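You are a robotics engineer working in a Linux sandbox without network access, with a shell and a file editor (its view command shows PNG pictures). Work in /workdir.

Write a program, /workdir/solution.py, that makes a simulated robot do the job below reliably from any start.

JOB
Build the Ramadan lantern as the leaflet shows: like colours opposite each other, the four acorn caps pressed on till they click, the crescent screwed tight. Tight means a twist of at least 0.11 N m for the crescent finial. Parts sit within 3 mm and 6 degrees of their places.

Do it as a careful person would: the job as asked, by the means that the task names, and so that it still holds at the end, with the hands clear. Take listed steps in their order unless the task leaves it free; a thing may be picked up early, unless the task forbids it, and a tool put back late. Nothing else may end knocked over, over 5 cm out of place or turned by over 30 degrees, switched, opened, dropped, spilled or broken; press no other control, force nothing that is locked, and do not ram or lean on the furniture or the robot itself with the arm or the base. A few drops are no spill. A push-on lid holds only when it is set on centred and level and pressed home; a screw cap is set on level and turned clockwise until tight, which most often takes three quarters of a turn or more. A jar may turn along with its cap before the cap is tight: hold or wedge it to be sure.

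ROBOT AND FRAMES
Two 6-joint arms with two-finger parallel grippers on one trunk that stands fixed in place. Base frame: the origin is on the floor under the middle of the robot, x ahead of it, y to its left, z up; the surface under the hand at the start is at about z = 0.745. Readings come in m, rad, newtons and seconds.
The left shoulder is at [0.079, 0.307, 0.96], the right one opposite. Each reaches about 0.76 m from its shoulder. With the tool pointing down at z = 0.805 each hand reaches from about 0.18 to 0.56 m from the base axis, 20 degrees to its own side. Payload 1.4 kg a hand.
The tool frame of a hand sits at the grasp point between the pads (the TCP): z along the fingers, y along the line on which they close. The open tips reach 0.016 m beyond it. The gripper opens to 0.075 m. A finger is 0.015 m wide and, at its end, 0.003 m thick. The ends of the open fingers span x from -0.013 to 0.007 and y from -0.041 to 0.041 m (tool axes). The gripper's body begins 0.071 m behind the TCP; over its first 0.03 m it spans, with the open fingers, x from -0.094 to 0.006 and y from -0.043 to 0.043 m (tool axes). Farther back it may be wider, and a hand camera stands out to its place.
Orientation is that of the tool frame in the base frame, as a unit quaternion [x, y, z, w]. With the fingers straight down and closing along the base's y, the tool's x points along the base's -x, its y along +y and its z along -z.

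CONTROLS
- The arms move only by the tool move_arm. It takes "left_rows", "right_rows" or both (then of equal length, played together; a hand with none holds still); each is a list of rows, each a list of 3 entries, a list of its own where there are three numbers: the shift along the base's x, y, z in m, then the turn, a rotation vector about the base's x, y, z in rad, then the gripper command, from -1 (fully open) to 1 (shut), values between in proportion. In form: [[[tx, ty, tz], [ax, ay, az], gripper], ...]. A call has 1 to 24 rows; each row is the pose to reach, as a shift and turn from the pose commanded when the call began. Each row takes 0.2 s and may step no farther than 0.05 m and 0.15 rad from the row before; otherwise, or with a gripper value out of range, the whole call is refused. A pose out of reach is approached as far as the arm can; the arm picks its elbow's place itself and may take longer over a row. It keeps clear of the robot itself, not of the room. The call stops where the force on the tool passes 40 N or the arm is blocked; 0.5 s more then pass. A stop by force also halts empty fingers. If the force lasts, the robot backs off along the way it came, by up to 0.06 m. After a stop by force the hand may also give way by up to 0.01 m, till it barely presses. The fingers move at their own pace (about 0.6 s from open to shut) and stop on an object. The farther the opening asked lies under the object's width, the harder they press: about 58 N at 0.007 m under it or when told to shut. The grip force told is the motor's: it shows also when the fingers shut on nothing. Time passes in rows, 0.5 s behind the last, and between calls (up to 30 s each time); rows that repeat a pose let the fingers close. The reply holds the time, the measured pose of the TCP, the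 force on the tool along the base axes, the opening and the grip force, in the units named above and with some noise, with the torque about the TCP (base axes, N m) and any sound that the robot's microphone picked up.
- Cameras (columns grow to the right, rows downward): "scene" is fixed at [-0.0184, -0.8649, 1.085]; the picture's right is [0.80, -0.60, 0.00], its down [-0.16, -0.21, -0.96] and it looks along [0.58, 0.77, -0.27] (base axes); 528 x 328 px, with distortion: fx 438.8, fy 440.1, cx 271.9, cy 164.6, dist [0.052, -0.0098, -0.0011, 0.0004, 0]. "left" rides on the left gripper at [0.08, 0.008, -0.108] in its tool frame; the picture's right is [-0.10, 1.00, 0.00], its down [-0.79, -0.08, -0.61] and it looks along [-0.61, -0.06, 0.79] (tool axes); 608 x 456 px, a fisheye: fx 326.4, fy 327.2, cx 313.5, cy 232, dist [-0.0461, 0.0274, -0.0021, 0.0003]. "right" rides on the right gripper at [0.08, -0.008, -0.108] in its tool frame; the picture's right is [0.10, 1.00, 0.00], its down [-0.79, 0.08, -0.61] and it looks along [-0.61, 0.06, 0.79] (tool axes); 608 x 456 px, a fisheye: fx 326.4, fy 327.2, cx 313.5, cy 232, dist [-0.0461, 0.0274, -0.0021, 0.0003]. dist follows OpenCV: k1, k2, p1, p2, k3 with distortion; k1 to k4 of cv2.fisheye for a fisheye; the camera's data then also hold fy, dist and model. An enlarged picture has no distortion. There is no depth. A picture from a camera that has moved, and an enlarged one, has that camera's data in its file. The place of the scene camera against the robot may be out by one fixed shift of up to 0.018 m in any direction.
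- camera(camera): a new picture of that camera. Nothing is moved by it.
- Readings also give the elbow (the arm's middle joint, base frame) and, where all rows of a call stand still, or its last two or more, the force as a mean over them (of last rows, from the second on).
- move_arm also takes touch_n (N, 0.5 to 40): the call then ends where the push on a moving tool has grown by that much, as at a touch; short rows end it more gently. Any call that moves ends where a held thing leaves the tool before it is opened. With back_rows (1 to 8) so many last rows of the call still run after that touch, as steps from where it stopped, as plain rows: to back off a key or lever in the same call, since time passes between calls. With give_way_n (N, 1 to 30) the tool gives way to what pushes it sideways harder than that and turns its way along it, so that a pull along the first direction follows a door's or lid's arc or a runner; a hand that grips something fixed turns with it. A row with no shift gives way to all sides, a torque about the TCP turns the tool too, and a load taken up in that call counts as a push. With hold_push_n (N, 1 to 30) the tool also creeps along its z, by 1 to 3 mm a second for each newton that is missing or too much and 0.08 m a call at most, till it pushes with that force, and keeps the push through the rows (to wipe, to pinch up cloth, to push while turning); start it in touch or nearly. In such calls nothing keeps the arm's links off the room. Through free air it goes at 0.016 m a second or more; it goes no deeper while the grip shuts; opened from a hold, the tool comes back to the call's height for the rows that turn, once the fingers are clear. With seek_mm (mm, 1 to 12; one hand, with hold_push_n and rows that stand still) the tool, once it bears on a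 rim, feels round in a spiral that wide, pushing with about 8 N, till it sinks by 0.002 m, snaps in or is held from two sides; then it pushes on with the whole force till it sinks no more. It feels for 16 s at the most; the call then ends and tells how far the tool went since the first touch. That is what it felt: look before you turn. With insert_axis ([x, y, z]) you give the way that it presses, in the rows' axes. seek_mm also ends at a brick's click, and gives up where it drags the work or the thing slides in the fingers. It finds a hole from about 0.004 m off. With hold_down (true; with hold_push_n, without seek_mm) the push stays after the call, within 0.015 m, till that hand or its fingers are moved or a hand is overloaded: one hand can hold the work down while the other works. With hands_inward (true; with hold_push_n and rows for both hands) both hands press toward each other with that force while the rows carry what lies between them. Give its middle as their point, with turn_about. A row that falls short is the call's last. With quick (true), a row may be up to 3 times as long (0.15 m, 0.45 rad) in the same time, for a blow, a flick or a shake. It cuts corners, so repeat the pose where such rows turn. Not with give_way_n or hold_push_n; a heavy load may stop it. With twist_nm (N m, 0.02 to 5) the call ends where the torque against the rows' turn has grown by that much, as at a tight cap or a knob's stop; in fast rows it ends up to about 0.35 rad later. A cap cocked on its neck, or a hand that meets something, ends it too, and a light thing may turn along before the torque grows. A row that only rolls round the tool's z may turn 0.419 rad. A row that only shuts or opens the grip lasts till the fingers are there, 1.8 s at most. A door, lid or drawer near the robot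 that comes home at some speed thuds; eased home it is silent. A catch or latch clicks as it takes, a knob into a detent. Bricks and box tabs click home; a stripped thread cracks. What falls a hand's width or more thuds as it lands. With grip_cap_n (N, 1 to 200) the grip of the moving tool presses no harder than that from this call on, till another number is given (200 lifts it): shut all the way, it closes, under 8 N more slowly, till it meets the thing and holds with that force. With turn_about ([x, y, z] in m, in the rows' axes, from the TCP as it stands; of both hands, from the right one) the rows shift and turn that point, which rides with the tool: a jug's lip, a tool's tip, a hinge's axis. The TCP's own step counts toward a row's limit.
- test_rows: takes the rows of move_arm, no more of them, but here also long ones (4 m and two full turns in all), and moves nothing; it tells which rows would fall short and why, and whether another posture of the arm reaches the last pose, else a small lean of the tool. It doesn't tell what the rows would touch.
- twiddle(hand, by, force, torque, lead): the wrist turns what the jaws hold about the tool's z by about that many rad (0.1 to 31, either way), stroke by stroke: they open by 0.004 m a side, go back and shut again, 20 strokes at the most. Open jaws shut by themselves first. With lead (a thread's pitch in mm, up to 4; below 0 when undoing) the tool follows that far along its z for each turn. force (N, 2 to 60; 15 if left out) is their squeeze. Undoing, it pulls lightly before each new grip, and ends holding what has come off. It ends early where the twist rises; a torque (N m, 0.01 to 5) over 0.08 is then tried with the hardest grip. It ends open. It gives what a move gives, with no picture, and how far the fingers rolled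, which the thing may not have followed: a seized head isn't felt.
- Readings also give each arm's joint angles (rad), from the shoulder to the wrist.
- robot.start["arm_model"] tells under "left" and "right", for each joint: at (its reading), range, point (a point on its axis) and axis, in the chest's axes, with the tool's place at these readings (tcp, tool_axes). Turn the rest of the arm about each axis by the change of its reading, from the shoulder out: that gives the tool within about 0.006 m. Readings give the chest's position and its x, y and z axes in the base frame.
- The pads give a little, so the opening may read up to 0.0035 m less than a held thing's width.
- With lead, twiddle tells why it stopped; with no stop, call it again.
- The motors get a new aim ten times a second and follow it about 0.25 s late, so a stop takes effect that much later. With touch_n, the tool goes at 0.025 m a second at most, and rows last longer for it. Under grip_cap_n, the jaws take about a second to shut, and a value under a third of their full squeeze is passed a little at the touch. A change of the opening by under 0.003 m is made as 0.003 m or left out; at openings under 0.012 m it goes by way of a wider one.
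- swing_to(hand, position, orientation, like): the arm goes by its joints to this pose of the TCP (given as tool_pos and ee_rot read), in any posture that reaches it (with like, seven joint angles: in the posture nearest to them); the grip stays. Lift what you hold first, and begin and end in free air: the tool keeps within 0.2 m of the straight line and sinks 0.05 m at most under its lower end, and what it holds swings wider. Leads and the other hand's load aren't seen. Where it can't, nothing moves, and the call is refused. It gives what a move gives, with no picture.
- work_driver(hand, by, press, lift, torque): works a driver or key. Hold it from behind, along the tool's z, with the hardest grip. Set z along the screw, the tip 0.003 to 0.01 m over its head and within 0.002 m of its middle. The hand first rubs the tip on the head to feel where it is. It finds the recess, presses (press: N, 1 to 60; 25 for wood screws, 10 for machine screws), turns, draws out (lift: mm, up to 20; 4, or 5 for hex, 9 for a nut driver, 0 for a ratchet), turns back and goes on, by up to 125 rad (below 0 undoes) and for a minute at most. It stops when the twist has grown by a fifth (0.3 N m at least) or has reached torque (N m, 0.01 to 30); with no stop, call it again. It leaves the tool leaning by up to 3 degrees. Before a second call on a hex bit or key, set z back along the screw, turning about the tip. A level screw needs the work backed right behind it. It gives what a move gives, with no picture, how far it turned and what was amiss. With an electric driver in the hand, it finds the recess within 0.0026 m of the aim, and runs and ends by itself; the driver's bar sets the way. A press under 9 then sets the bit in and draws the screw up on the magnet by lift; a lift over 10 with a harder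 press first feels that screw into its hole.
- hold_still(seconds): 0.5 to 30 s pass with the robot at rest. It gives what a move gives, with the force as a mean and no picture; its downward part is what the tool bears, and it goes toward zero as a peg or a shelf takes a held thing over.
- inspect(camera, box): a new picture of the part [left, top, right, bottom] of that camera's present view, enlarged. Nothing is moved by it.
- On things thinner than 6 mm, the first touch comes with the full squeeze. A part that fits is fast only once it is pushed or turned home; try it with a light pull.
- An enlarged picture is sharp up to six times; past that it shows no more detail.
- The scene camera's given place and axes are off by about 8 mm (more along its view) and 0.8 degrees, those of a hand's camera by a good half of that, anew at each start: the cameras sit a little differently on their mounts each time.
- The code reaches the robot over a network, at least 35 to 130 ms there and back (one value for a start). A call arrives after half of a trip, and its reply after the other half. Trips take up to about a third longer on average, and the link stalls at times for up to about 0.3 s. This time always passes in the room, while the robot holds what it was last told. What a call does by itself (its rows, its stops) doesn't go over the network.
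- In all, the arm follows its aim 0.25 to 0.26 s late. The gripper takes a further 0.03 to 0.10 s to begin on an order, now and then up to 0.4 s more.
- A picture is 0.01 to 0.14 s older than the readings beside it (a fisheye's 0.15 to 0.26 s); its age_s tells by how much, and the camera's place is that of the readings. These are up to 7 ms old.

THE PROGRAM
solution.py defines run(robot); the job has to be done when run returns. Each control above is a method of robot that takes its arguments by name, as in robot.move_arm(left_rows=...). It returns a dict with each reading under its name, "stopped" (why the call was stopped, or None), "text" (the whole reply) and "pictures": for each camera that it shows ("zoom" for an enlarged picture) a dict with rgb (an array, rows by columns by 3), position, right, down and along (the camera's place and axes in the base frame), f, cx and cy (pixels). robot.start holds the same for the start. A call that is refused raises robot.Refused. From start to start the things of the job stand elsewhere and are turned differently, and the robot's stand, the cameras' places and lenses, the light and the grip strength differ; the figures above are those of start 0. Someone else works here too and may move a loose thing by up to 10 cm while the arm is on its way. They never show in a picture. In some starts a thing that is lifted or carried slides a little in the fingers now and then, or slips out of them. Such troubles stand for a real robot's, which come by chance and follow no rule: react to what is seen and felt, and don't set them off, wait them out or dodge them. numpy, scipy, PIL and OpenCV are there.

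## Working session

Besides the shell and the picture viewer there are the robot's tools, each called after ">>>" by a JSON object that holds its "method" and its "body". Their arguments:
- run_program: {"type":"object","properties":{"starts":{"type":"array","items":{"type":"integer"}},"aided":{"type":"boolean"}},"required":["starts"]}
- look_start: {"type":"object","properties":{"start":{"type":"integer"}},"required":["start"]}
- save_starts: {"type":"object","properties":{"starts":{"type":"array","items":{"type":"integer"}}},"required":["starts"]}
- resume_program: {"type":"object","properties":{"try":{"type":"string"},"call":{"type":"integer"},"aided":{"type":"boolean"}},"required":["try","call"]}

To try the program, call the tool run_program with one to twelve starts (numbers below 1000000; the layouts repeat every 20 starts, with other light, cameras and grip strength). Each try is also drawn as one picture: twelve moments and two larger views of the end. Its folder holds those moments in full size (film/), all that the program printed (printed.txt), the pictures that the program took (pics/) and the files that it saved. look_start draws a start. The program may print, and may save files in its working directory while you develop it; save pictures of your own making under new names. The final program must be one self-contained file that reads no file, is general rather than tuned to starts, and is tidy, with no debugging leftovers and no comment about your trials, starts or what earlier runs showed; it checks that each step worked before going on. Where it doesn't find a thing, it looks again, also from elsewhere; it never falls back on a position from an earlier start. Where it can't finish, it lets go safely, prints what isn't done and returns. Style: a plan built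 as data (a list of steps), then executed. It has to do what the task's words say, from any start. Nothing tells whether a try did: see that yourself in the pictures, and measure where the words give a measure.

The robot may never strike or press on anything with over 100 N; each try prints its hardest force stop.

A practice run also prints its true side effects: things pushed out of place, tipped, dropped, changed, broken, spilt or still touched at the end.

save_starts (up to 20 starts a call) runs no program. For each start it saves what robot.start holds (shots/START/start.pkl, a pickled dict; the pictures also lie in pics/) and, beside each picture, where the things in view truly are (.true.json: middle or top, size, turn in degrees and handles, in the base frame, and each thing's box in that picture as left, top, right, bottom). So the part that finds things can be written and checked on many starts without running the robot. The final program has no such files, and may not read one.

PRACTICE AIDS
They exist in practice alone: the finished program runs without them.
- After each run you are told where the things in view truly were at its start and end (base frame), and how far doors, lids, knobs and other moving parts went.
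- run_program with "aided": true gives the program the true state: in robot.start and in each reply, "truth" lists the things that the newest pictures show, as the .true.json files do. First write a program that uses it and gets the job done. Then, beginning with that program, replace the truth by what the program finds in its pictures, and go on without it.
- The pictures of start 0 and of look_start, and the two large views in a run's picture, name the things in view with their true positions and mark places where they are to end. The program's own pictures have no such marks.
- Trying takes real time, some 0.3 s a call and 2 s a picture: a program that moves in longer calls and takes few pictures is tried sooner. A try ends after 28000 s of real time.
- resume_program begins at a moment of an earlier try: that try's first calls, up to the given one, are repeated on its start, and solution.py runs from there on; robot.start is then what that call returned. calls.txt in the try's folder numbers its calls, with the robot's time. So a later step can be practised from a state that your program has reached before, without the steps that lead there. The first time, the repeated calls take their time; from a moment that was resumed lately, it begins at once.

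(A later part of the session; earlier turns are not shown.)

```bash
cd /workdir; cat dev/lib0.py; cat dev/vis0.py
```

```text
import numpy as np, pickle
from scipy.spatial.transform import Rotation as Rot
from scipy.optimize import least_squares
np.set_printoptions(precision=4,suppress=True,linewidth=160)
def rv(v): return Rot.from_rotvec(v).as_matrix()
def lg(R): return Rot.from_matrix(R).as_rotvec()
def T(R=None,p=None):
    M=np.eye(4)
    if R is not None: M[:3,:3]=R
    if p is not None: M[:3,3]=p
    return M
def inv(M):
    return T(M[:3,:3].T,-M[:3,:3].T@M[:3,3])
DOWN=np.diag([-1.,1,-1])
def tool_R(heading,tilt=0,side=0):
    return rv([0,0,heading])@rv([side,0,0])@rv([0,-tilt,0])@DOWN
J=[0,1,3,4,5,6]
class Kin:
    def __init__(s,start,hand):
        m=start['arm_model'][hand]; c=np.array([0,0,0.96])
        s.q0=np.array(m['at'])[J]; s.rng=np.array(m['range'])[J]
        s.pt=np.array(m['point'])[J]+c; a=np.array(m['axis'])[J]; s.ax=a/np.linalg.norm(a,axis=1)[:,None]
        u,_,vt=np.linalg.svd(np.array(m['tool_axes']).T)
        s.T0=T(u@vt,np.array(m['tcp'])+c)
    def fk(s,q,jac=False):
        M=np.eye(4); A=[];P=[];Ms=[]
        for i in range(6):
            A.append(M[:3,:3]@s.ax[i]);P.append(M[:3,:3]@s.pt[i]+M[:3,3])
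            R=rv(s.ax[i]*(q[i]-s.q0[i])); M=M@T(R,s.pt[i]-R@s.pt[i]); Ms.append(M)
        M=M@s.T0
        if not jac: return M
        A=np.array(A);P=np.array(P)
        return M,np.vstack([np.cross(A,M[:3,3]-P).T,A.T]),A,P,Ms
    def ik(s,M,q,margin=0.03):
        q=np.array(q,float)
        for it in range(80):
            F,Jm=s.fk(q,True)[:2]
            e=np.r_[M[:3,3]-F[:3,3],0.2*lg(M[:3,:3]@F[:3,:3].T)]
            if np.linalg.norm(e)<1e-5: return q
            Jm[3:]*=0.2
            d=Jm.T@np.linalg.solve(Jm@Jm.T+1e-4*np.eye(6),e)
            d*=min(1,0.3/np.abs(d).max())
            q=np.clip(q+d,s.rng[:,0]+margin,s.rng[:,1]-margin)
        return None
class Arm:
    def __init__(s,robot,hand,log):
        s.r=robot;s.h=hand;s.log=log;s.k=Kin(robot.start,hand) if 'arm_model' in robot.start else Kin(pickle.load(open('/workdir/shots/0/start.pkl','rb')),hand)
        s.take(robot.start); s.cmd=s.M.copy(); s.g=-1
    def take(s,r):
        s.last=r;h=s.h
        s.M=T(Rot.from_quat(r[h+'_ee_rot']).as_matrix(),r[h+'_tool_pos'])
        s.q=np.array(r[h+'_joint angles'])[J]; s.F=np.array(r[h+'_ft_force']); s.w=r[h+'_grip_width']
    def play(s,poses,g=None,**kw):
        if g is not None: s.g=g
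        for i in range(0,len(poses),24):
            rows=[[list(map(float,P[:3,3]-s.cmd[:3,3])),list(map(float,lg(P[:3,:3]@s.cmd[:3,:3].T))),float(s.g)] for P in poses[i:i+24]]
            r=s.r.move_arm(**{s.h+'_rows':rows},**kw); s.cmd=poses[i:i+24][-1].copy(); s.take(r)
            s.log.append(('move',s.h,s.cmd.copy(),{k:v for k,v in r.items() if k not in('pictures',)}))
            if r['stopped']:
                print('STOPPED',r['stopped']); s.cmd=s.M.copy(); break
        return r
    def line(s,M,step=0.04,rstep=0.13,hold=0,**kw):
        d=M[:3,3]-s.cmd[:3,3]; w=lg(M[:3,:3]@s.cmd[:3,:3].T)
        n=int(max(1,np.ceil(max(np.linalg.norm(d)/step,np.linalg.norm(w)/rstep))))
        P=[T(rv(w*i/n)@s.cmd[:3,:3],s.cmd[:3,3]+d*i/n) for i in range(1,n+1)]
        return s.play(P+[P[-1]]*hold,**kw)
    def pic(s,box=None):
        r=s.r.camera(camera=s.h) if box is None else s.r.inspect(camera=s.h,box=[int(b) for b in box])
        p=list(r['pictures'].values())[0]
        s.log.append(('pic',s.h,s.cmd.copy(),{k:v for k,v in s.last.items() if k!='pictures'},p,r.get('truth')))
        return p
def project(pic,P):
    P=np.atleast_2d(P)-pic['position']
    X=P@np.array([pic['right'],pic['down'],pic['along']]).T
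    return proj_cam(pic,X)
def proj_cam(pic,X):
    m=pic.get('model')
    if m=='fisheye':
        r=np.hypot(X[:,0],X[:,1])+1e-12; th=np.arctan2(r,X[:,2]); k=pic['dist']; t2=th*th
        s=th*(1+t2*(k[0]+t2*(k[1]+t2*(k[2]+t2*k[3]))))/r
        x,y=X[:,0]*s,X[:,1]*s
    else:
        x,y=X[:,0]/X[:,2],X[:,1]/X[:,2]
        if m=='radial':
            k=pic['dist'];r2=x*x+y*y;s=1+r2*(k[0]+r2*(k[1]+r2*k[4]))
            x,y=x*s+2*k[2]*x*y+k[3]*(r2+2*x*x),y*s+k[2]*(r2+2*y*y)+2*k[3]*x*y
    return np.c_[x*pic['f']+pic['cx'],y*pic.get('fy',pic['f'])+pic['cy']]
def camT(pic):
    R=np.array([pic['right'],pic['down'],pic['along']]).T
    u,_,vt=np.linalg.svd(R)
    return T(u@vt,pic['position'])
def mount(start,hand):
    M=T(Rot.from_quat(start[hand+'_ee_rot']).as_matrix(),start[hand+'_tool_pos'])
    return inv(M)@camT(start['pictures'][hand])
def view_pose(X,P,dist,heading,tilt,side=0,up=0.15):
    R=tool_R(heading,tilt,side)
    d=R@X[:3,:3]@np.array([0,-np.sin(up),np.cos(up)])
    return T(R,np.array(P)-dist*d-R@X[:3,3])
def jmove(a,M,hold=1):
    q0=a.k.ik(a.cmd,a.q,0.0); q0=a.q if q0 is None else q0
    q1=a.k.ik(M,q0)
    if q1 is None: return False
    n=1
    while True:
        P=[a.cmd]+[a.k.fk(q0+(q1-q0)*i/n) for i in range(1,n+1)]
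        if all(np.linalg.norm(A[:3,3]-B[:3,3])<0.045 and np.linalg.norm(lg(A[:3,:3]@B[:3,:3].T))<0.14 for A,B in zip(P,P[1:])): break
        n+=1
    a.play(P[1:]+[P[-1]]*hold); return True
def zoom_on(a,p,P,rad):
    uv=project(p,P)[0]; h=max(51,rad/np.linalg.norm(np.array(P)-p['position'])*p['f'])
    return a.pic([max(0,uv[0]-h),max(0,uv[1]-h),min(608,uv[0]+h),min(456,uv[1]+h)])
import numpy as np, cv2
from scipy import ndimage
from scipy.spatial import ConvexHull
from lib0 import *
MM=1e-3
def unit(v): return v/(np.linalg.norm(v,axis=-1,keepdims=True)+1e-12)
def app(M,P): return P@M[:3,:3].T+M[:3,3]
class Shape:
    """edges: p,t,n1,n2,tag ; lathes: rows (cx,cy,z,r,nr,nz,tag); solids: plane sets"""
    def __init__(s,step=2.0):
        s.E=[];s.L=[];s.solids=[];s.step=step
    def seg(s,a,b,n1,n2,tag=0):
        a,b=np.array(a,float),np.array(b,float);n=max(1,int(round(np.linalg.norm(b-a)/s.step)))
        for u in (np.arange(n)+.5)/n: s.E.append(np.r_[(a+(b-a)*u)*MM,unit(b-a),unit(np.array(n1,float)),unit(np.array(n2,float)),tag])
        return s
    def solid(s,P):
        eq=ConvexHull(np.array(P,float)*MM).equations
        s.solids.append(eq[np.unique(np.round(eq,6),axis=0,return_index=True)[1]]); return s
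    def prism(s,poly,z0,z1,tag=0,tag0=None,solid=True):
        poly=np.array(poly,float);n=len(poly);N=[unit(np.array([d[1],-d[0],0])) for d in np.roll(poly,-1,0)-poly]
        for i in range(n):
            a,b=poly[i],poly[(i+1)%n]
            s.seg([*a,z1],[*b,z1],N[i],[0,0,1],tag); s.seg([*a,z0],[*b,z0],N[i],[0,0,-1],tag if tag0 is None else tag0); s.seg([*a,z0],[*a,z1],N[i],N[i-1],tag)
        if solid: s.solid([[*p,z] for p in poly for z in (z0,z1)])
        return s
    def loop(s,poly,z,tag=0):
        for a,b in zip(poly,np.roll(poly,-1,0)): s.seg([*a,z],[*b,z],[0,0,1],[0,0,1],tag)
        return s
    def ring(s,r,z,nz=1,c=(0,0),tag=0,flat=False):
        n=max(12,int(2*np.pi*r/s.step))
        for a in np.arange(n)*2*np.pi/n:
            e=np.array([np.cos(a),np.sin(a),0]);up=[0,0,nz]
            s.E.append(np.r_[(r*e+[*c,z])*MM,-e[1],e[0],0,up if flat else e,up,tag])
        return s
    def lathe(s,prof,c=(0,0),tag=0):
        prof=np.array(prof,float)
        for a,b in zip(prof,prof[1:]):
            n=max(1,int(round(np.linalg.norm(b-a)/s.step)));d=unit(b-a)
            for u in (np.arange(n)+.5)/n:
                r,z=a+(b-a)*u; s.L.append([c[0]*MM,c[1]*MM,z*MM,r*MM,d[1],-d[0],tag])
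        return s.solid([[c[0]+r*np.cos(a),c[1]+r*np.sin(a),z] for r,z in prof for a in np.arange(12)*np.pi/6])
    def edges(s,eye):
        out=[]
        if s.E:
            E=np.array(s.E);v=unit(eye-E[:,:3]);f1=(v*E[:,6:9]).sum(1);f2=(v*E[:,9:12]).sum(1)
            k=(f1>0)|(f2>0); out.append(np.c_[E[k,:6],E[k,6:9]+E[k,9:12],E[k,12],(f1*f2<0)[k]])
        if s.L:
            L=np.array(s.L);d=eye-L[:,:3];rho=np.hypot(d[:,0],d[:,1]);az=np.arctan2(d[:,1],d[:,0])
            c=(L[:,3]*L[:,4]-d[:,2]*L[:,5])/(rho*L[:,4]+1e-12);k=np.abs(c)<0.97;L=L[k]
            for sg in(1,-1):
                a=az[k]+sg*np.arccos(c[k]);e=np.c_[np.cos(a),np.sin(a),0*a]
                p=L[:,:3]+L[:,3:4]*e;n=L[:,4:5]*e+L[:,5:6]*[0,0,1]
                out.append(np.c_[p,unit(np.cross(n,eye-p)),n,L[:,6],np.ones(len(L))])
        return np.vstack(out)
def hidden(P,eye,solids,eps=3e-4):
    h=np.zeros(len(P),bool);D=eye-P
    for eq in solids:
        a=P@eq[:,:3].T+eq[:,3]+eps;b=D@eq[:,:3].T
        with np.errstate(divide='ignore',invalid='ignore'): t=-a/b
        lo=np.where(b<0,t,0).max(1).clip(0);hi=np.where(b>0,t,1).min(1).clip(None,1)
        h|=lo<hi
    return h
def sq(h,c=(0,0)): return np.array([[h,h],[-h,h],[-h,-h],[h,-h]])+c
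def feat(rgb,blur=0.8):
    L=np.log(cv2.GaussianBlur(rgb.astype(np.float32),(0,0),blur)+12)
    return np.dstack([L.mean(2),1.5*(L[...,0]-L[...,1]),1.5*(L[...,1]-L[...,2])])
def samples(pic,shape,M,others=()):
    """M: object in camera frame"""
    eye=inv(M)[:3,3];E=shape.edges(eye);E=E[~hidden(E[:,:3],eye,shape.solids)]
    X=app(M,E[:,:3])
    for sh,N in others:
        Ni=inv(N);k=~hidden(app(Ni,X),Ni[:3,3],sh.solids);E=E[k];X=X[k]
    uv=proj_cam(pic,X);t=proj_cam(pic,X+1e-4*E[:,3:6]@M[:3,:3].T)-uv
    n=unit(np.c_[t[:,1],-t[:,0]]);o=proj_cam(pic,X+1e-4*E[:,6:9]@M[:3,:3].T)-uv
    n*=np.where((n*o).sum(1)<0,-1,1)[:,None]
    H,W=pic['rgb'].shape[:2];k=(uv[:,0]>3)&(uv[:,0]<W-4)&(uv[:,1]>3)&(uv[:,1]<H-4)&(X[:,2]>0.02)
    if 'mask' in pic:
        k[k]=~pic['mask'][uv[k,1].astype(int),uv[k,0].astype(int)]
    return E[k],X[k],uv[k],n[k]
def profiles(F,uv,n,R,along=2):
    o=np.arange(-R-1,R+2);t=np.c_[-n[:,1],n[:,0]];acc=0
    for a in np.linspace(-along,along,5):
        G=(uv[:,None]+o[None,:,None]*n[:,None]+a*t[:,None]).astype(np.float32)
        acc=acc+cv2.remap(F,G[...,0],G[...,1],cv2.INTER_LINEAR,borderMode=cv2.BORDER_REPLICATE)
    return (acc[:,2:]-acc[:,:-2])/10
def peaks(S):
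    pk=(S[:,1:-1]>S[:,:-2])&(S[:,1:-1]>=S[:,2:]);den=S[:,:-2]-2*S[:,1:-1]+S[:,2:]
    off=np.where(pk,0.5*(S[:,:-2]-S[:,2:])/np.minimum(den,-1e-9),0)
    R=(S.shape[1]-3)//2
    return np.arange(-R,R+1)+off,np.where(pk,S[:,1:-1],0)
def jac(pic,X,n,c):
    uv=proj_cam(pic,X);g=np.stack([((proj_cam(pic,X+1e-5*e)-uv)*n).sum(1)/1e-5 for e in np.eye(3)],1)
    return np.c_[g,np.cross(X-c,g)]
def nudge(M,d,c):
    R=rv(d[3:]);return T(R,c-R@c+d[:3])@M
def strength(D,E):
    g=np.linalg.norm(D,axis=2)
    return np.where((E[:,9:10]==1)&(E[:,10:11]>0),np.maximum(0,-D[...,2])+0.15*g,g)
def fit(pic,shape,M,sig,others=(),rounds=4,rng=np.random.default_rng(0)):
    """sig: 6x6 prior sqrt (camera frame, about object's origin)"""
    if 'F' not in pic: pic['F']=feat(pic['rgb'])
    M0=M.copy();Li=np.linalg.inv(sig)
    for rd in range(rounds):
        E,X,uv,n=samples(pic,shape,M,others);c=M[:3,3]
        if len(E)<8: return M,None
        Jm=jac(pic,X,n,c)@sig;z0=Li@np.r_[M[:3,3]-M0[:3,3],lg(M[:3,:3]@M0[:3,:3].T)]
        sc=[1,0.25,0,0,0,0][rd];spread=np.sqrt((Jm**2).sum(1).mean())*sc
        R=int(np.clip(3*spread,6,80));S=strength(profiles(pic['F'],uv,n,R+1),E);pos,st=peaks(S)
        w=st**2/(st**2+0.03**2)*st/(st.max(1,keepdims=True)+1e-9)**1.0
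        z=np.zeros(6)
        if sc:
            Z=rng.normal(size=(3000,6))*sc;Z[0]=0;b=max(1.5,spread/4);ar=np.arange(len(E))
            while True:
                W=ndimage.gaussian_filter1d(ndimage.maximum_filter1d(w,int(b)|1,axis=1),b/2,axis=1)
                W=W-W.mean(1,keepdims=True);W[:,[0,-1]]=0
                s=W[ar,np.clip(np.rint(Z@Jm.T)+R,0,2*R).astype(int)].mean(1)-0.002*((Z+z0)**2).sum(1)
                top=Z[np.argsort(-s)[:60]];z=top[0]
                if b<=1.5: break
                b=max(1.5,b*0.7);C=np.linalg.cholesky(np.linalg.inv(Jm.T@Jm/len(Jm)/b**2*1.5+np.eye(6)/(0.4*sc)**2))
                Z=np.vstack([top,np.repeat(top,25,0)+rng.normal(size=(1500,6))@C.T])
        for b in ([3,2.5,2,2,1.5,1.5] if rd<2 else [2,1.5,1.5,1.2,1.2]):
            r=pos-(Jm@z)[:,None];k=w*np.exp(-0.5*(r/b)**2);ks=k.sum(1);wt=ks/(ks+0.15);res=(k*r).sum(1)/(ks+1e-9)
            A=(Jm*wt[:,None]).T@Jm/4+np.eye(6);z=z+np.linalg.solve(A,Jm.T@(wt*res)/4-(z+z0))
        M=nudge(M,sig@z,c)
    return M,dict(E=E,X=X,uv=uv,n=n,wt=wt,r=res,q=ks.mean(),cov=sig@np.linalg.inv(A)@sig.T)
def draw(pic,shape,M,info=None,others=(),k=1):
    im=cv2.resize(np.clip(pic['rgb'].astype(float)*1.4,0,255).astype(np.uint8),None,fx=k,fy=k,interpolation=cv2.INTER_CUBIC)
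    uv=samples(pic,shape,M,others)[2] if info is None else info['uv']
    for i,p in enumerate(uv):
        col=(0,255,255) if info is None or info['wt'][i]>0.5 else (255,0,0)
        cv2.circle(im,tuple(np.rint(((p+.5)*k-.5)*16).astype(int)),12,col,-1,cv2.LINE_AA,4)
    return im
def sheet(ims,out='/tmp/m.png',cols=3,scale=1):
    ims=[cv2.resize(i,None,fx=scale,fy=scale,interpolation=cv2.INTER_AREA) for i in ims]
    h=max(i.shape[0] for i in ims);w=max(i.shape[1] for i in ims);W=np.zeros((h*((len(ims)+cols-1)//cols),w*cols,3),np.uint8)
    for j,i in enumerate(ims): W[j//cols*h:j//cols*h+i.shape[0],j%cols*w:j%cols*w+i.shape[1]]=i
    cv2.imwrite(out,W[...,::-1])
def base_shape(d):
    s=Shape(2.5)
    s.prism(sq(d['h0']),d['z0'],d['z1'],1); s.prism(sq(d['h1']),d['z1'],d['z2'],0)
    s.ring(d['rr'],d['z2'],flat=True,tag=2)
    for c in sq(d['a']):
        s.loop(sq(d['so'],c),d['z2'],3); s.lathe([[d['r'],d['z2']],[d['r'],d['zc']],[d['rt'],119]],c,4); s.ring(d['rt'],119,c=c,tag=4)
    return s
import json
from scipy.spatial import cKDTree
def load(f):
    p=json.load(open(f+'.json'));p={k:np.array(v) if isinstance(v,list) else v for k,v in p.items()};p['rgb']=cv2.imread(f+'.png')[...,::-1].copy();return p
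def refine_dims(make,d,free,views,sig,iters=3,prior=1.0):
    """views: list of [pic,M]"""
    for it in range(iters):
        sh=make(d);P=[make({**d,k:d[k]+0.003}) for k in free];A=np.eye(len(free))/prior**2;b=np.zeros(len(free))
        for v in views:
            pic=v[0];s=sig(v) if callable(sig) else sig;M,i=fit(pic,sh,v[1],s,rounds=3);v[1]=M;v[2:]=[i]
            if i is None: continue
            eye=inv(M)[:3,3];J6=jac(pic,i['X'],i['n'],M[:3,3]);Jd=[]
            for s2 in P:
                E2=s2.edges(eye);j=cKDTree(E2[:,:6]*[1,1,1,.01,.01,.01]).query(i['E'][:,:6]*[1,1,1,.01,.01,.01])[1];dP=E2[j,:3]-i['E'][:,:3]
                dP[np.linalg.norm(dP,axis=1)>1e-4]=0
                Jd.append((J6[:,:3]*(dP@M[:3,:3].T)).sum(1)/0.003)
            Jd=np.array(Jd).T;Jp=J6@s;w=i['wt']/4;r=i['r']
            App=(Jp*w[:,None]).T@Jp+np.eye(6);Apd=(Jp*w[:,None]).T@Jd
            A+=(Jd*w[:,None]).T@Jd-Apd.T@np.linalg.solve(App,Apd);b+=Jd.T@(w*r)-Apd.T@np.linalg.solve(App,Jp.T@(w*r))
        x=np.linalg.solve(A,b);d={**d,**{k:round(float(d[k]+e),2) for k,e in zip(free,x)}};print(d)
    return d
```

```bash
cd /workdir; cat /tmp/t4.py; echo -------; cat /tmp/t8.py; echo ------; cat solution.py; cat dev/mont.py
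```

```text
import sys; sys.path.insert(0,'/workdir/dev')
from vis0 import *
D=pickle.load(open('/tmp/basefits.pkl','rb'))
def grav(k,q):
    M,Jm,A,P,Ms=k.fk(q,True)
    coms=[(1,(P[1]+P[2])/2,1.3),(2,(P[2]+P[3])/2,1.0),(3,P[4],0.4),(4,P[5],0.4),(5,app(M,np.array([-0.04,0,-0.10])),0.7)]
    return np.array([sum(A[j]@np.cross(c-P[j],[0,0,-9.81*m]) for l,c,m in coms if l>=j) for j in range(6)])
for s in (0,8):
  st=pickle.load(open(f'shots/{s}/start.pkl','rb'))
  for hand in ('right','left'):
    k=Kin(st,hand);X=mount(st,hand)
    d=[x for x in D if x[0][0]==s and x[0][1]==hand and x[3]>0.55]
    Q=[k.ik(camT(x[1])@inv(X),np.array(x[0][3][hand+'_joint angles'])[J],-0.1) for x in d]
    QC=[k.ik(x[0][2],q,-0.1) for x,q in zip(d,Q)]
    G=[grav(k,q) for q in Q];DQ=[a-b for a,b in zip(QC,Q)]
    def res(th,use):
        th=th*use;out=[]
        for x,q,g,dq in zip(d,Q,G,DQ):
            Tt=k.fk(q+th[:6]+th[12:18]*g+th[18:24]*np.tanh(dq/0.003)+th[24:30]*np.tanh(g/0.03)+th[36:42]*(q-[0.5,0.5,1.4,1.1,1.5,0]))
            Tt=T(rv(th[42:45]),th[45:48])@Tt@T(rv(th[48:51]),th[51:54])
            C=Tt@X@T(rv(th[6:9]),th[9:12])
            B=x[0][4]@T(rv([0,0,th[30]]),[th[31],th[32],th[33]])
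            Mp=inv(C)@B;M=x[2]
            out.append(np.r_[(M[:3,3]-Mp[:3,3])*1e3,np.degrees(lg(M[:3,:3]@Mp[:3,:3].T))*3])
        return np.array(out)
    sig=np.r_[[0.04]*6,[0.007]*3,[0.004]*3,[0.01]*6,[0.01]*6,[0.01]*6,0.005,0.0003,0.0003,0.0001,1,1,[0.01]*6,[0.02]*3,[0.01]*3,[0.02]*3,[0.01]*3]
    print('==',s,hand)
    for name,idx in [('off+mount',[*range(12)]),('+grav',[*range(18)]),('+grav+back',[*range(24)]),('+grav+gsign',[*range(18),*range(24,30)]),('+grav+gain',[*range(18),*range(36,42)]),('+grav+basepose',[*range(18),*range(42,48)]),('all',[*range(30),*range(36,48)])]:
        use=np.zeros(54);use[idx]=1;use[30:34]=1;I=np.flatnonzero(use)
        def full(z): th=np.zeros(54);th[I]=z*sig[I];return th
        r=least_squares(lambda z:np.r_[res(full(z),use).ravel()/0.3,z],np.zeros(len(I)),loss='soft_l1',max_nfev=15)
        th=full(r.x);e=res(th,use)
        print(name,np.round(np.sqrt((e**2).mean(0))/[1,1,1,3,3,3],2))
        if name in('all','+grav'): print('   ',' | '.join(' '.join(f'{v*1e3:.1f}' for v in th[a:a+6]) for a in (0,6,12,18,24,36,42) if use[a]))
-------
import sys; sys.path.insert(0,'/workdir/dev')
from vis0 import *
def crop(f,x,y,h,k=None):
    im=cv2.imread(f)[...,::-1][max(0,y-h):y+h,max(0,x-h):x+h];im=(255*(im/255.)**0.7).astype(np.uint8)
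    return cv2.resize(im,None,fx=400/2/h,fy=400/2/h,interpolation=cv2.INTER_CUBIC)
def make_dome(d):
    s=Shape(2);s.prism(sq(d['hp']),0,d['zp']);s.prism(sq(d['hf']),d['zp'],d['zf'])
    s.lathe([[d[f'r{i}'],z] for i,z in enumerate([d['zf'],15,21,27,33,39,45,50,54,57])]);s.lathe([[d['r9'],57],[d['rn'],d['zn']]]);s.ring(d['rn'],d['zn'])
    s.lathe([[d['rs'],d['zn']],[d['rs'],72],[1.8,73]]);s.ring(1.8,73);return s
def make_top(d):
    s=Shape(2.5);s.prism(sq(54),0,d['t']);s.prism(sq(d['hc']),d['t'],16,solid=False);s.loop(sq(d['hi']),16)
    for k in range(4):
        R=rv([0,0,k*np.pi/2])[:2,:2];s.solid([[*(R@[x,y]),z] for x in(d['hi'],d['hc']) for y in(-d['hc'],d['hc']) for z in(0,16)])
    for c in sq(40): s.ring(d['rh'],d['t'],c=c,flat=True)
    return s
def make_holder(d):
    s=Shape(2);s.lathe([[20,0],[20,18]]);s.ring(20,18);s.ring(20,0,-1);s.ring(d['ri'],18,flat=True);return s
def make_candle(d):
    s=Shape(2);s.lathe([[15,0],[15,d['h']-1],[14,d['h']]]);s.ring(14.6,d['h']-.3);s.ring(15,0,-1);s.lathe([[2,d['h']],[d['rf'],d['zf']],[0.4,62]]);return s
def make_cap(d):
    s=Shape(1);s.lathe([[d['r0'],0],[d['r1'],1],[d['r2'],5],[d['r3'],9],[d['r4'],13],[d['r5'],16],[0.6,19]]);s.ring(d['r0'],0,-1);s.ring(d['rh'],0,-1,flat=True);return s
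P3=lambda n:load(f'runs/003_start0/pics/00{n}_zoom');P7=lambda n:load(f'runs/007_start0/pics/0{n:02d}_zoom')
up=lambda x,y,yaw:T(rv([0,0,np.radians(yaw)]),[x,y,0.75])
ly=lambda x,y,z,yaw:T(rv([0,0,np.radians(yaw)])@rv([0,np.pi/2,0]),[x,y,z])@T(None,[0,0,-0.0095])
ims=[]
def go(make,d,free,vs,rot=0.02):
    views=[]
    for p,W in vs:
        M=inv(camT(p))@W;far=M[2,3]>0.4
        M,i=fit(p,make(d),M,np.diag([.012,.012,.006 if far else .006,rot,rot,rot]));views.append([p,M])
    d=refine_dims(make,d,free,views,lambda v:np.diag([.0005,.0005,.0005 if v[1][2,3]>.4 else .002,.01,.01,.01]),iters=4)
    for p,M,i in views:
        lo,hi=i['uv'].min(0),i['uv'].max(0);c=((lo+hi)/2).astype(int);h=int((hi-lo).max()/2+12);k=int(np.ceil(230/h))
        im=draw(p,make(d),M,i,k=k)[max(0,c[1]-h)*k:(c[1]+h)*k,max(0,c[0]-h)*k:(c[0]+h)*k];ims.append(cv2.resize(im,None,fx=200/h/k,fy=200/h/k,interpolation=cv2.INTER_AREA))
import io,contextlib
def run(*a,**k):
    b=io.StringIO()
    with contextlib.redirect_stdout(b): go(*a,**k)
    print(b.getvalue().splitlines()[-1])
if __name__=='__main__':
    d=dict(hp=25,zp=7,hf=29,zf=10,r0=20,r1=23.5,r2=25.5,r3=26,r4=24.5,r5=22,r6=17.5,r7=13,r8=9,r9=7.5,rn=7,zn=65,rs=2.4)
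    run(make_dome,d,[k for k in d if k!='hf'],[(P3(7),up(.541,-.486,-128)),(P7(18),up(.541,-.486,-128))])
    run(make_top,dict(t=2,hc=29,hi=26,rh=3.2),['t','hc','hi','rh'],[(P3(6),up(.487,-.303,-90)),(load('runs/005_start0/pics/062_right'),up(.487,-.303,-90))])
    run(make_holder,dict(ri=16),['ri'],[(P3(6),up(.436,-.394,0)),(P7(23),up(.436,-.394,0))])
    run(make_candle,dict(h=46,rf=4,zf=52),['h','rf','zf'],[(P3(6),up(.374,-.35,0))])
    d=dict(r0=6.5,r1=7,r2=7.5,r3=7.5,r4=6.8,r5=4.8,rh=3.3)
    for y in (33+90,):
        run(make_cap,d,list(d),[(P7(29),ly(.313,-.367,.7575,y)),(P3(6),ly(.313,-.367,.7575,y))],rot=0.1)
    sheet(ims,cols=3)
------
import sys; sys.path.insert(0,'/workdir/dev')
from lib0 import *
def run(robot):
  log=[];rng=np.random.default_rng(0);out=[]
  for hand,M0 in (('right',T(tool_R(0.3,0.25),[0.42,-0.2,0.92])),('left',T(tool_R(-0.9,1.0),[0.36,0.2,0.96]))):
    a=Arm(robot,hand,log)
    r=robot.swing_to(hand=hand,position=list(M0[:3,3]),orientation=list(Rot.from_matrix(M0[:3,:3]).as_quat())); a.take(r); a.cmd=M0.copy()
    q0=a.k.ik(M0,a.q); D=np.array([3.5,17,11,10,10,9])*1e-3
    def est():
        F,Jm=a.k.fk(a.q,True)[:2]; A=np.vstack([np.eye(6)/4e-4,Jm[:3]/1.2e-4]); return a.q+np.linalg.lstsq(A,np.r_[np.zeros(6),(a.M[:3,3]-F[:3,3])/1.2e-4],rcond=None)[0]
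    def play(Q): a.play([a.k.fk(q) for q in Q])
    def dith(q,a0,a1,n,DD=D):
        sg=np.array([1,1,-1,1,1,1])
        play([q+sg*DD*am*(-1)**i for i,am in enumerate(np.linspace(a0,a1,n))]+[q])
    D2=np.array([6,17,12,10,11,9])*1e-3
    for name,fn in [('1.8-0.8',lambda q:dith(q,1.8,0.8,23)),('1.6-0.6 D2',lambda q:dith(q,1.6,0.6,23,D2)),('1.3-0.6 D2',lambda q:dith(q,1.3,0.6,23,D2)),('1.0-0.4 D2',lambda q:dith(q,1.0,0.4,23,D2)),('1.5-0.6 D2 n11',lambda q:dith(q,1.5,0.6,11,D2))]:
        E=[]
        for t in range(10):
            q=q0+rng.normal(size=6)*0.008
            fn(q); E.append(est()-q)
        E=np.array(E); Jm=a.k.fk(q0,True)[1]
        print(name,'mean',np.round(E.mean(0)*1e3,1),'sd',np.round(E.std(0)*1e3,1),'xyz sd',np.round((E@Jm[:3].T).std(0)*1e3,2))
import sys,glob
from PIL import Image, ImageDraw
def mont(files,out,cols=2,scale=1.0,label=True):
    ims=[Image.open(x).convert('RGB') for x in files]
    ims=[m.resize((int(m.width*scale),int(m.height*scale)),Image.LANCZOS) for m in ims]
    w=max(m.width for m in ims);h=max(m.height for m in ims)
    W=Image.new('RGB',(w*cols,h*((len(ims)+cols-1)//cols)))
    for i,m in enumerate(ims):
        if label: ImageDraw.Draw(m).text((3,3),files[i].split('/')[-1][:-4],fill=(255,255,0))
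        W.paste(m,((i%cols)*w,(i//cols)*h))
    W.save(out)
if __name__=='__main__':
    mont(sys.argv[3:],'/tmp/m.png',int(sys.argv[1]),float(sys.argv[2]))
```

```bash
cd /workdir; ls runs/003_start0/pics runs/004_start0/pics runs/007_start0/pics runs/005_start0/pics | head -150; rm -f /tmp/m.png; python3 dev/mont.py 3 0.9 runs/007_start0/pics/0{05,11,18,23,29,35}_zoom.png; cat shots/0/pics/000_scene.true.json | head -c 3500
```

```text
runs/003_start0/pics:
000_left.json
000_left.png
000_right.json
000_right.png
000_scene.json
000_scene.png
001_zoom.json
001_zoom.png
002_zoom.json
002_zoom.png
003_zoom.json
003_zoom.png
004_zoom.json
004_zoom.png
005_zoom.json
005_zoom.png
006_zoom.json
006_zoom.png
007_zoom.json
007_zoom.png

runs/004_start0/pics:
000_left.json
000_left.png
000_right.json
000_right.png
000_scene.json
000_scene.png
001_zoom.json
001_zoom.png
002_zoom.json
002_zoom.png
003_zoom.json
003_zoom.png
004_zoom.json
004_zoom.png
005_zoom.json
005_zoom.png
006_zoom.json
006_zoom.png
007_zoom.json
007_zoom.png
008_zoom.json
008_zoom.png
012_right.json
012_right.png
013_zoom.json
013_zoom.png

runs/005_start0/pics:
000_left.json
000_left.png
000_right.json
000_right.png
000_scene.json
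000_scene.png
062_right.json
062_right.png
063_zoom.json
063_zoom.png

runs/007_start0/pics:
000_left.json
000_left.png
000_right.json
000_right.png
000_scene.json
000_scene.png
004_right.json
004_right.png
005_zoom.json
005_zoom.png
010_right.json
010_right.png
011_zoom.json
011_zoom.png
017_right.json
017_right.png
018_zoom.json
018_zoom.png
022_right.json
022_right.png
023_zoom.json
023_zoom.png
028_right.json
028_right.png
029_zoom.json
029_zoom.png
034_left.json
034_left.png
035_zoom.json
035_zoom.png
040_left.json
040_left.png
041_zoom.json
041_zoom.png
046_left.json
046_left.png
047_zoom.json
047_zoom.png
052_left.json
052_left.png
053_zoom.json
053_zoom.png
057_left.json
057_left.png
058_zoom.json
058_zoom.png
{"time_s": 0.0, "things": [{"name": "brass lantern base", "centre": [0.446, -0.078, 0.805], "size": [0.124, 0.124, 0.119], "yaw": -113.0, "tilt": 0, "foot_top_z": [0.745, 0.864], "box": [194, 152, 258, 222]}, {"name": "grooved pillar", "centre": [0.349, 0.107, 0.797], "size": [0.016, 0.016, 0.095], "yaw": -90.0, "tilt": 0, "foot_top_z": [0.75, 0.845], "box": [144, 155, 155, 196]}, {"name": "grooved pillar", "centre": [0.413, 0.107, 0.797], "size": [0.016, 0.016, 0.095], "yaw": -90.0, "tilt": 0, "foot_top_z": [0.75, 0.845], "box": [169, 151, 180, 190]}, {"name": "grooved pillar", "centre": [0.477, 0.107, 0.797], "size": [0.016, 0.016, 0.095], "yaw": -90.0, "tilt": 0, "foot_top_z": [0.75, 0.845], "box": [193, 147, 203, 186]}, {"name": "grooved pillar", "centre": [0.541, 0.107, 0.797], "size": [0.016, 0.016, 0.095], "yaw": -90.0, "tilt": 0, "foot_top_z": [0.75, 0.845], "box": [215, 144, 225, 181]}, {"name": "red glass pane", "centre": [0.385, 0.307, 0.794], "size": [0.069, 0.003, 0.089], "yaw": -90.0, "tilt": 0, "foot_top_z": [0.75, 0.839], "box": [129, 140, 141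, 175]}, {"name": "green glass pane", "centre": [0.385, 0.202, 0.794], "size": [0.069, 0.003, 0.089], "yaw": -90.0, "tilt": 0, "foot_top_z": [0.75, 0.839], "box": [143, 147, 156, 185]}, {"name": "green glass pane", "centre": [0.505, 0.307, 0.794], "size": [0.069, 0.003, 0.089], "yaw": -90.0, "tilt": 0, "foot_top_z": [0.75, 0.839], "box": [169, 135, 181, 169]}, {"name": "red glass pane", "centre": [0.505, 0.202, 0.794], "size": [0.069, 0.003, 0.089], "yaw": -90.0, "tilt": 0, "foot_top_z": [0.75, 0.839], "box": [185, 141, 197, 170]}, {"name": "candle holder", "centre": [0.436, -0.394, 0.759], "size": [0.04, 0.04, 0.018], "yaw": 167.0, "tilt": 0, "foot_top_z": [0.75, 0.768], "box": [306, 249, 331, 270]}, {"name": "battery candle", "centre": [0.374, -0.35, 0.781], "size": [0.03, 0.03, 0.062], "yaw": 69.0, "tilt": 0, "foot_top_z": [0.75, 0.812], "box": [262, 229, 281, 269]}, {"name": "lantern top plate", "centre": [0.487, -0.303, 0.758], "size": [0.108, 0.108, 0.016], "yaw": -90.0, "tilt": 0, "foot_top_z": [0.75, 0.766], "box": [265, 220, 346, 256]}, {"name": "lantern dome", "centre": [0.541, -0.486, 0.786], "size": [0.058, 0.058, 0.073], "yaw": -128.0, "tilt": 0, "foot_top_z": [0.75, 0.823], "box": [383, 225, 430, 277]}, {"name": "acorn cap", "centre": [0.313, -0.367, 0.757], "size": [0.015, 0.015, 0.019], "yaw": 33.0, "tilt": 90, "foot_top_z": [0.748, 0.766], "box": [240, 271, 254, 283]}, {"name": "acorn cap", "centre": [0.354, -0.397, 0.757], "size": [0.015, 0.015, 0.019], "yaw": 136.0, "tilt": 90, "foot_top_z": [0.748, 0.766], "box": [274, 269, 285, 282]}, {"name": "acorn cap", "centre": [0.611, -0.35, 0.752], "size": [0.015, 0.015, 0.019], "yaw": 13.0, "tilt": 90, "foot_top_z": [0.745, 0.76], "box": [365, 224, 376, 233]}]}
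```

View /tmp/m.png

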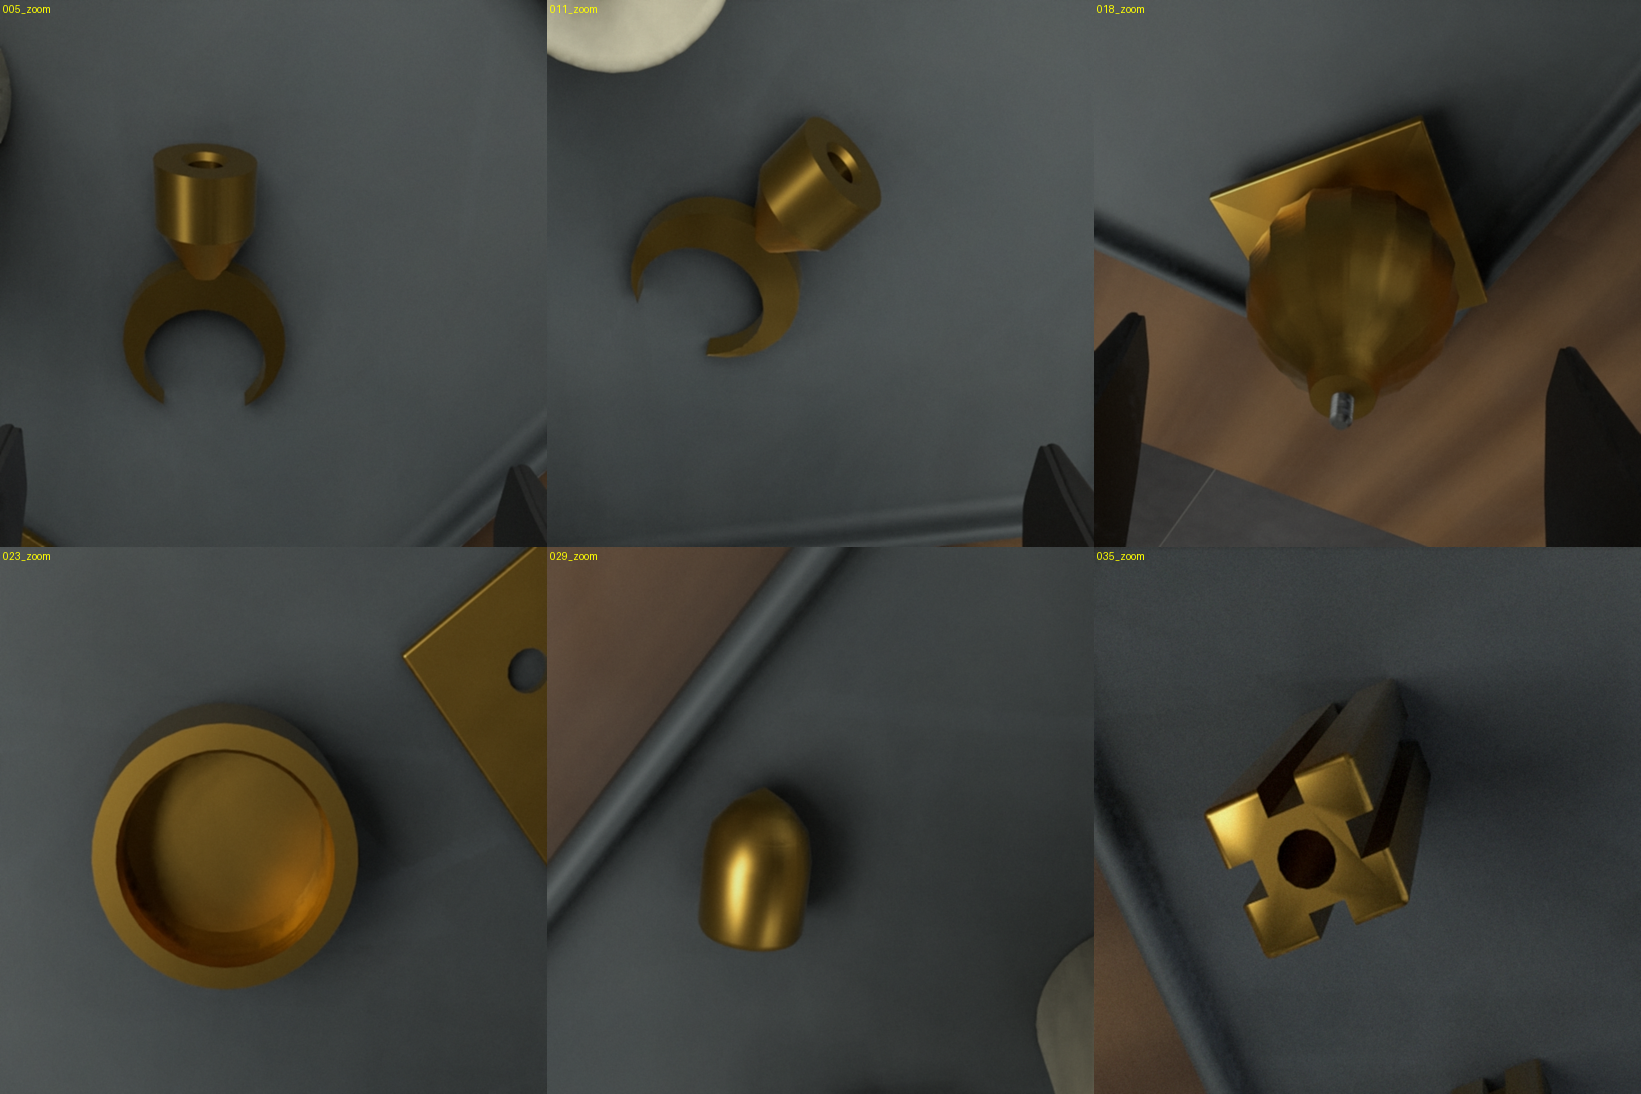

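```bash
cd /workdir; rm -f /tmp/m.png; python3 dev/mont.py 3 0.9 runs/003_start0/pics/00{1,2,4}_zoom.png runs/007_start0/pics/047_zoom.png runs/005_start0/pics/062_right.png runs/007_start0/pics/040_left.png; ls shots/2/pics
```

```text
000_left.json
000_left.png
000_left.true.json
000_right.json
000_right.png
000_right.true.json
000_scene.json
000_scene.png
000_scene.true.json
```

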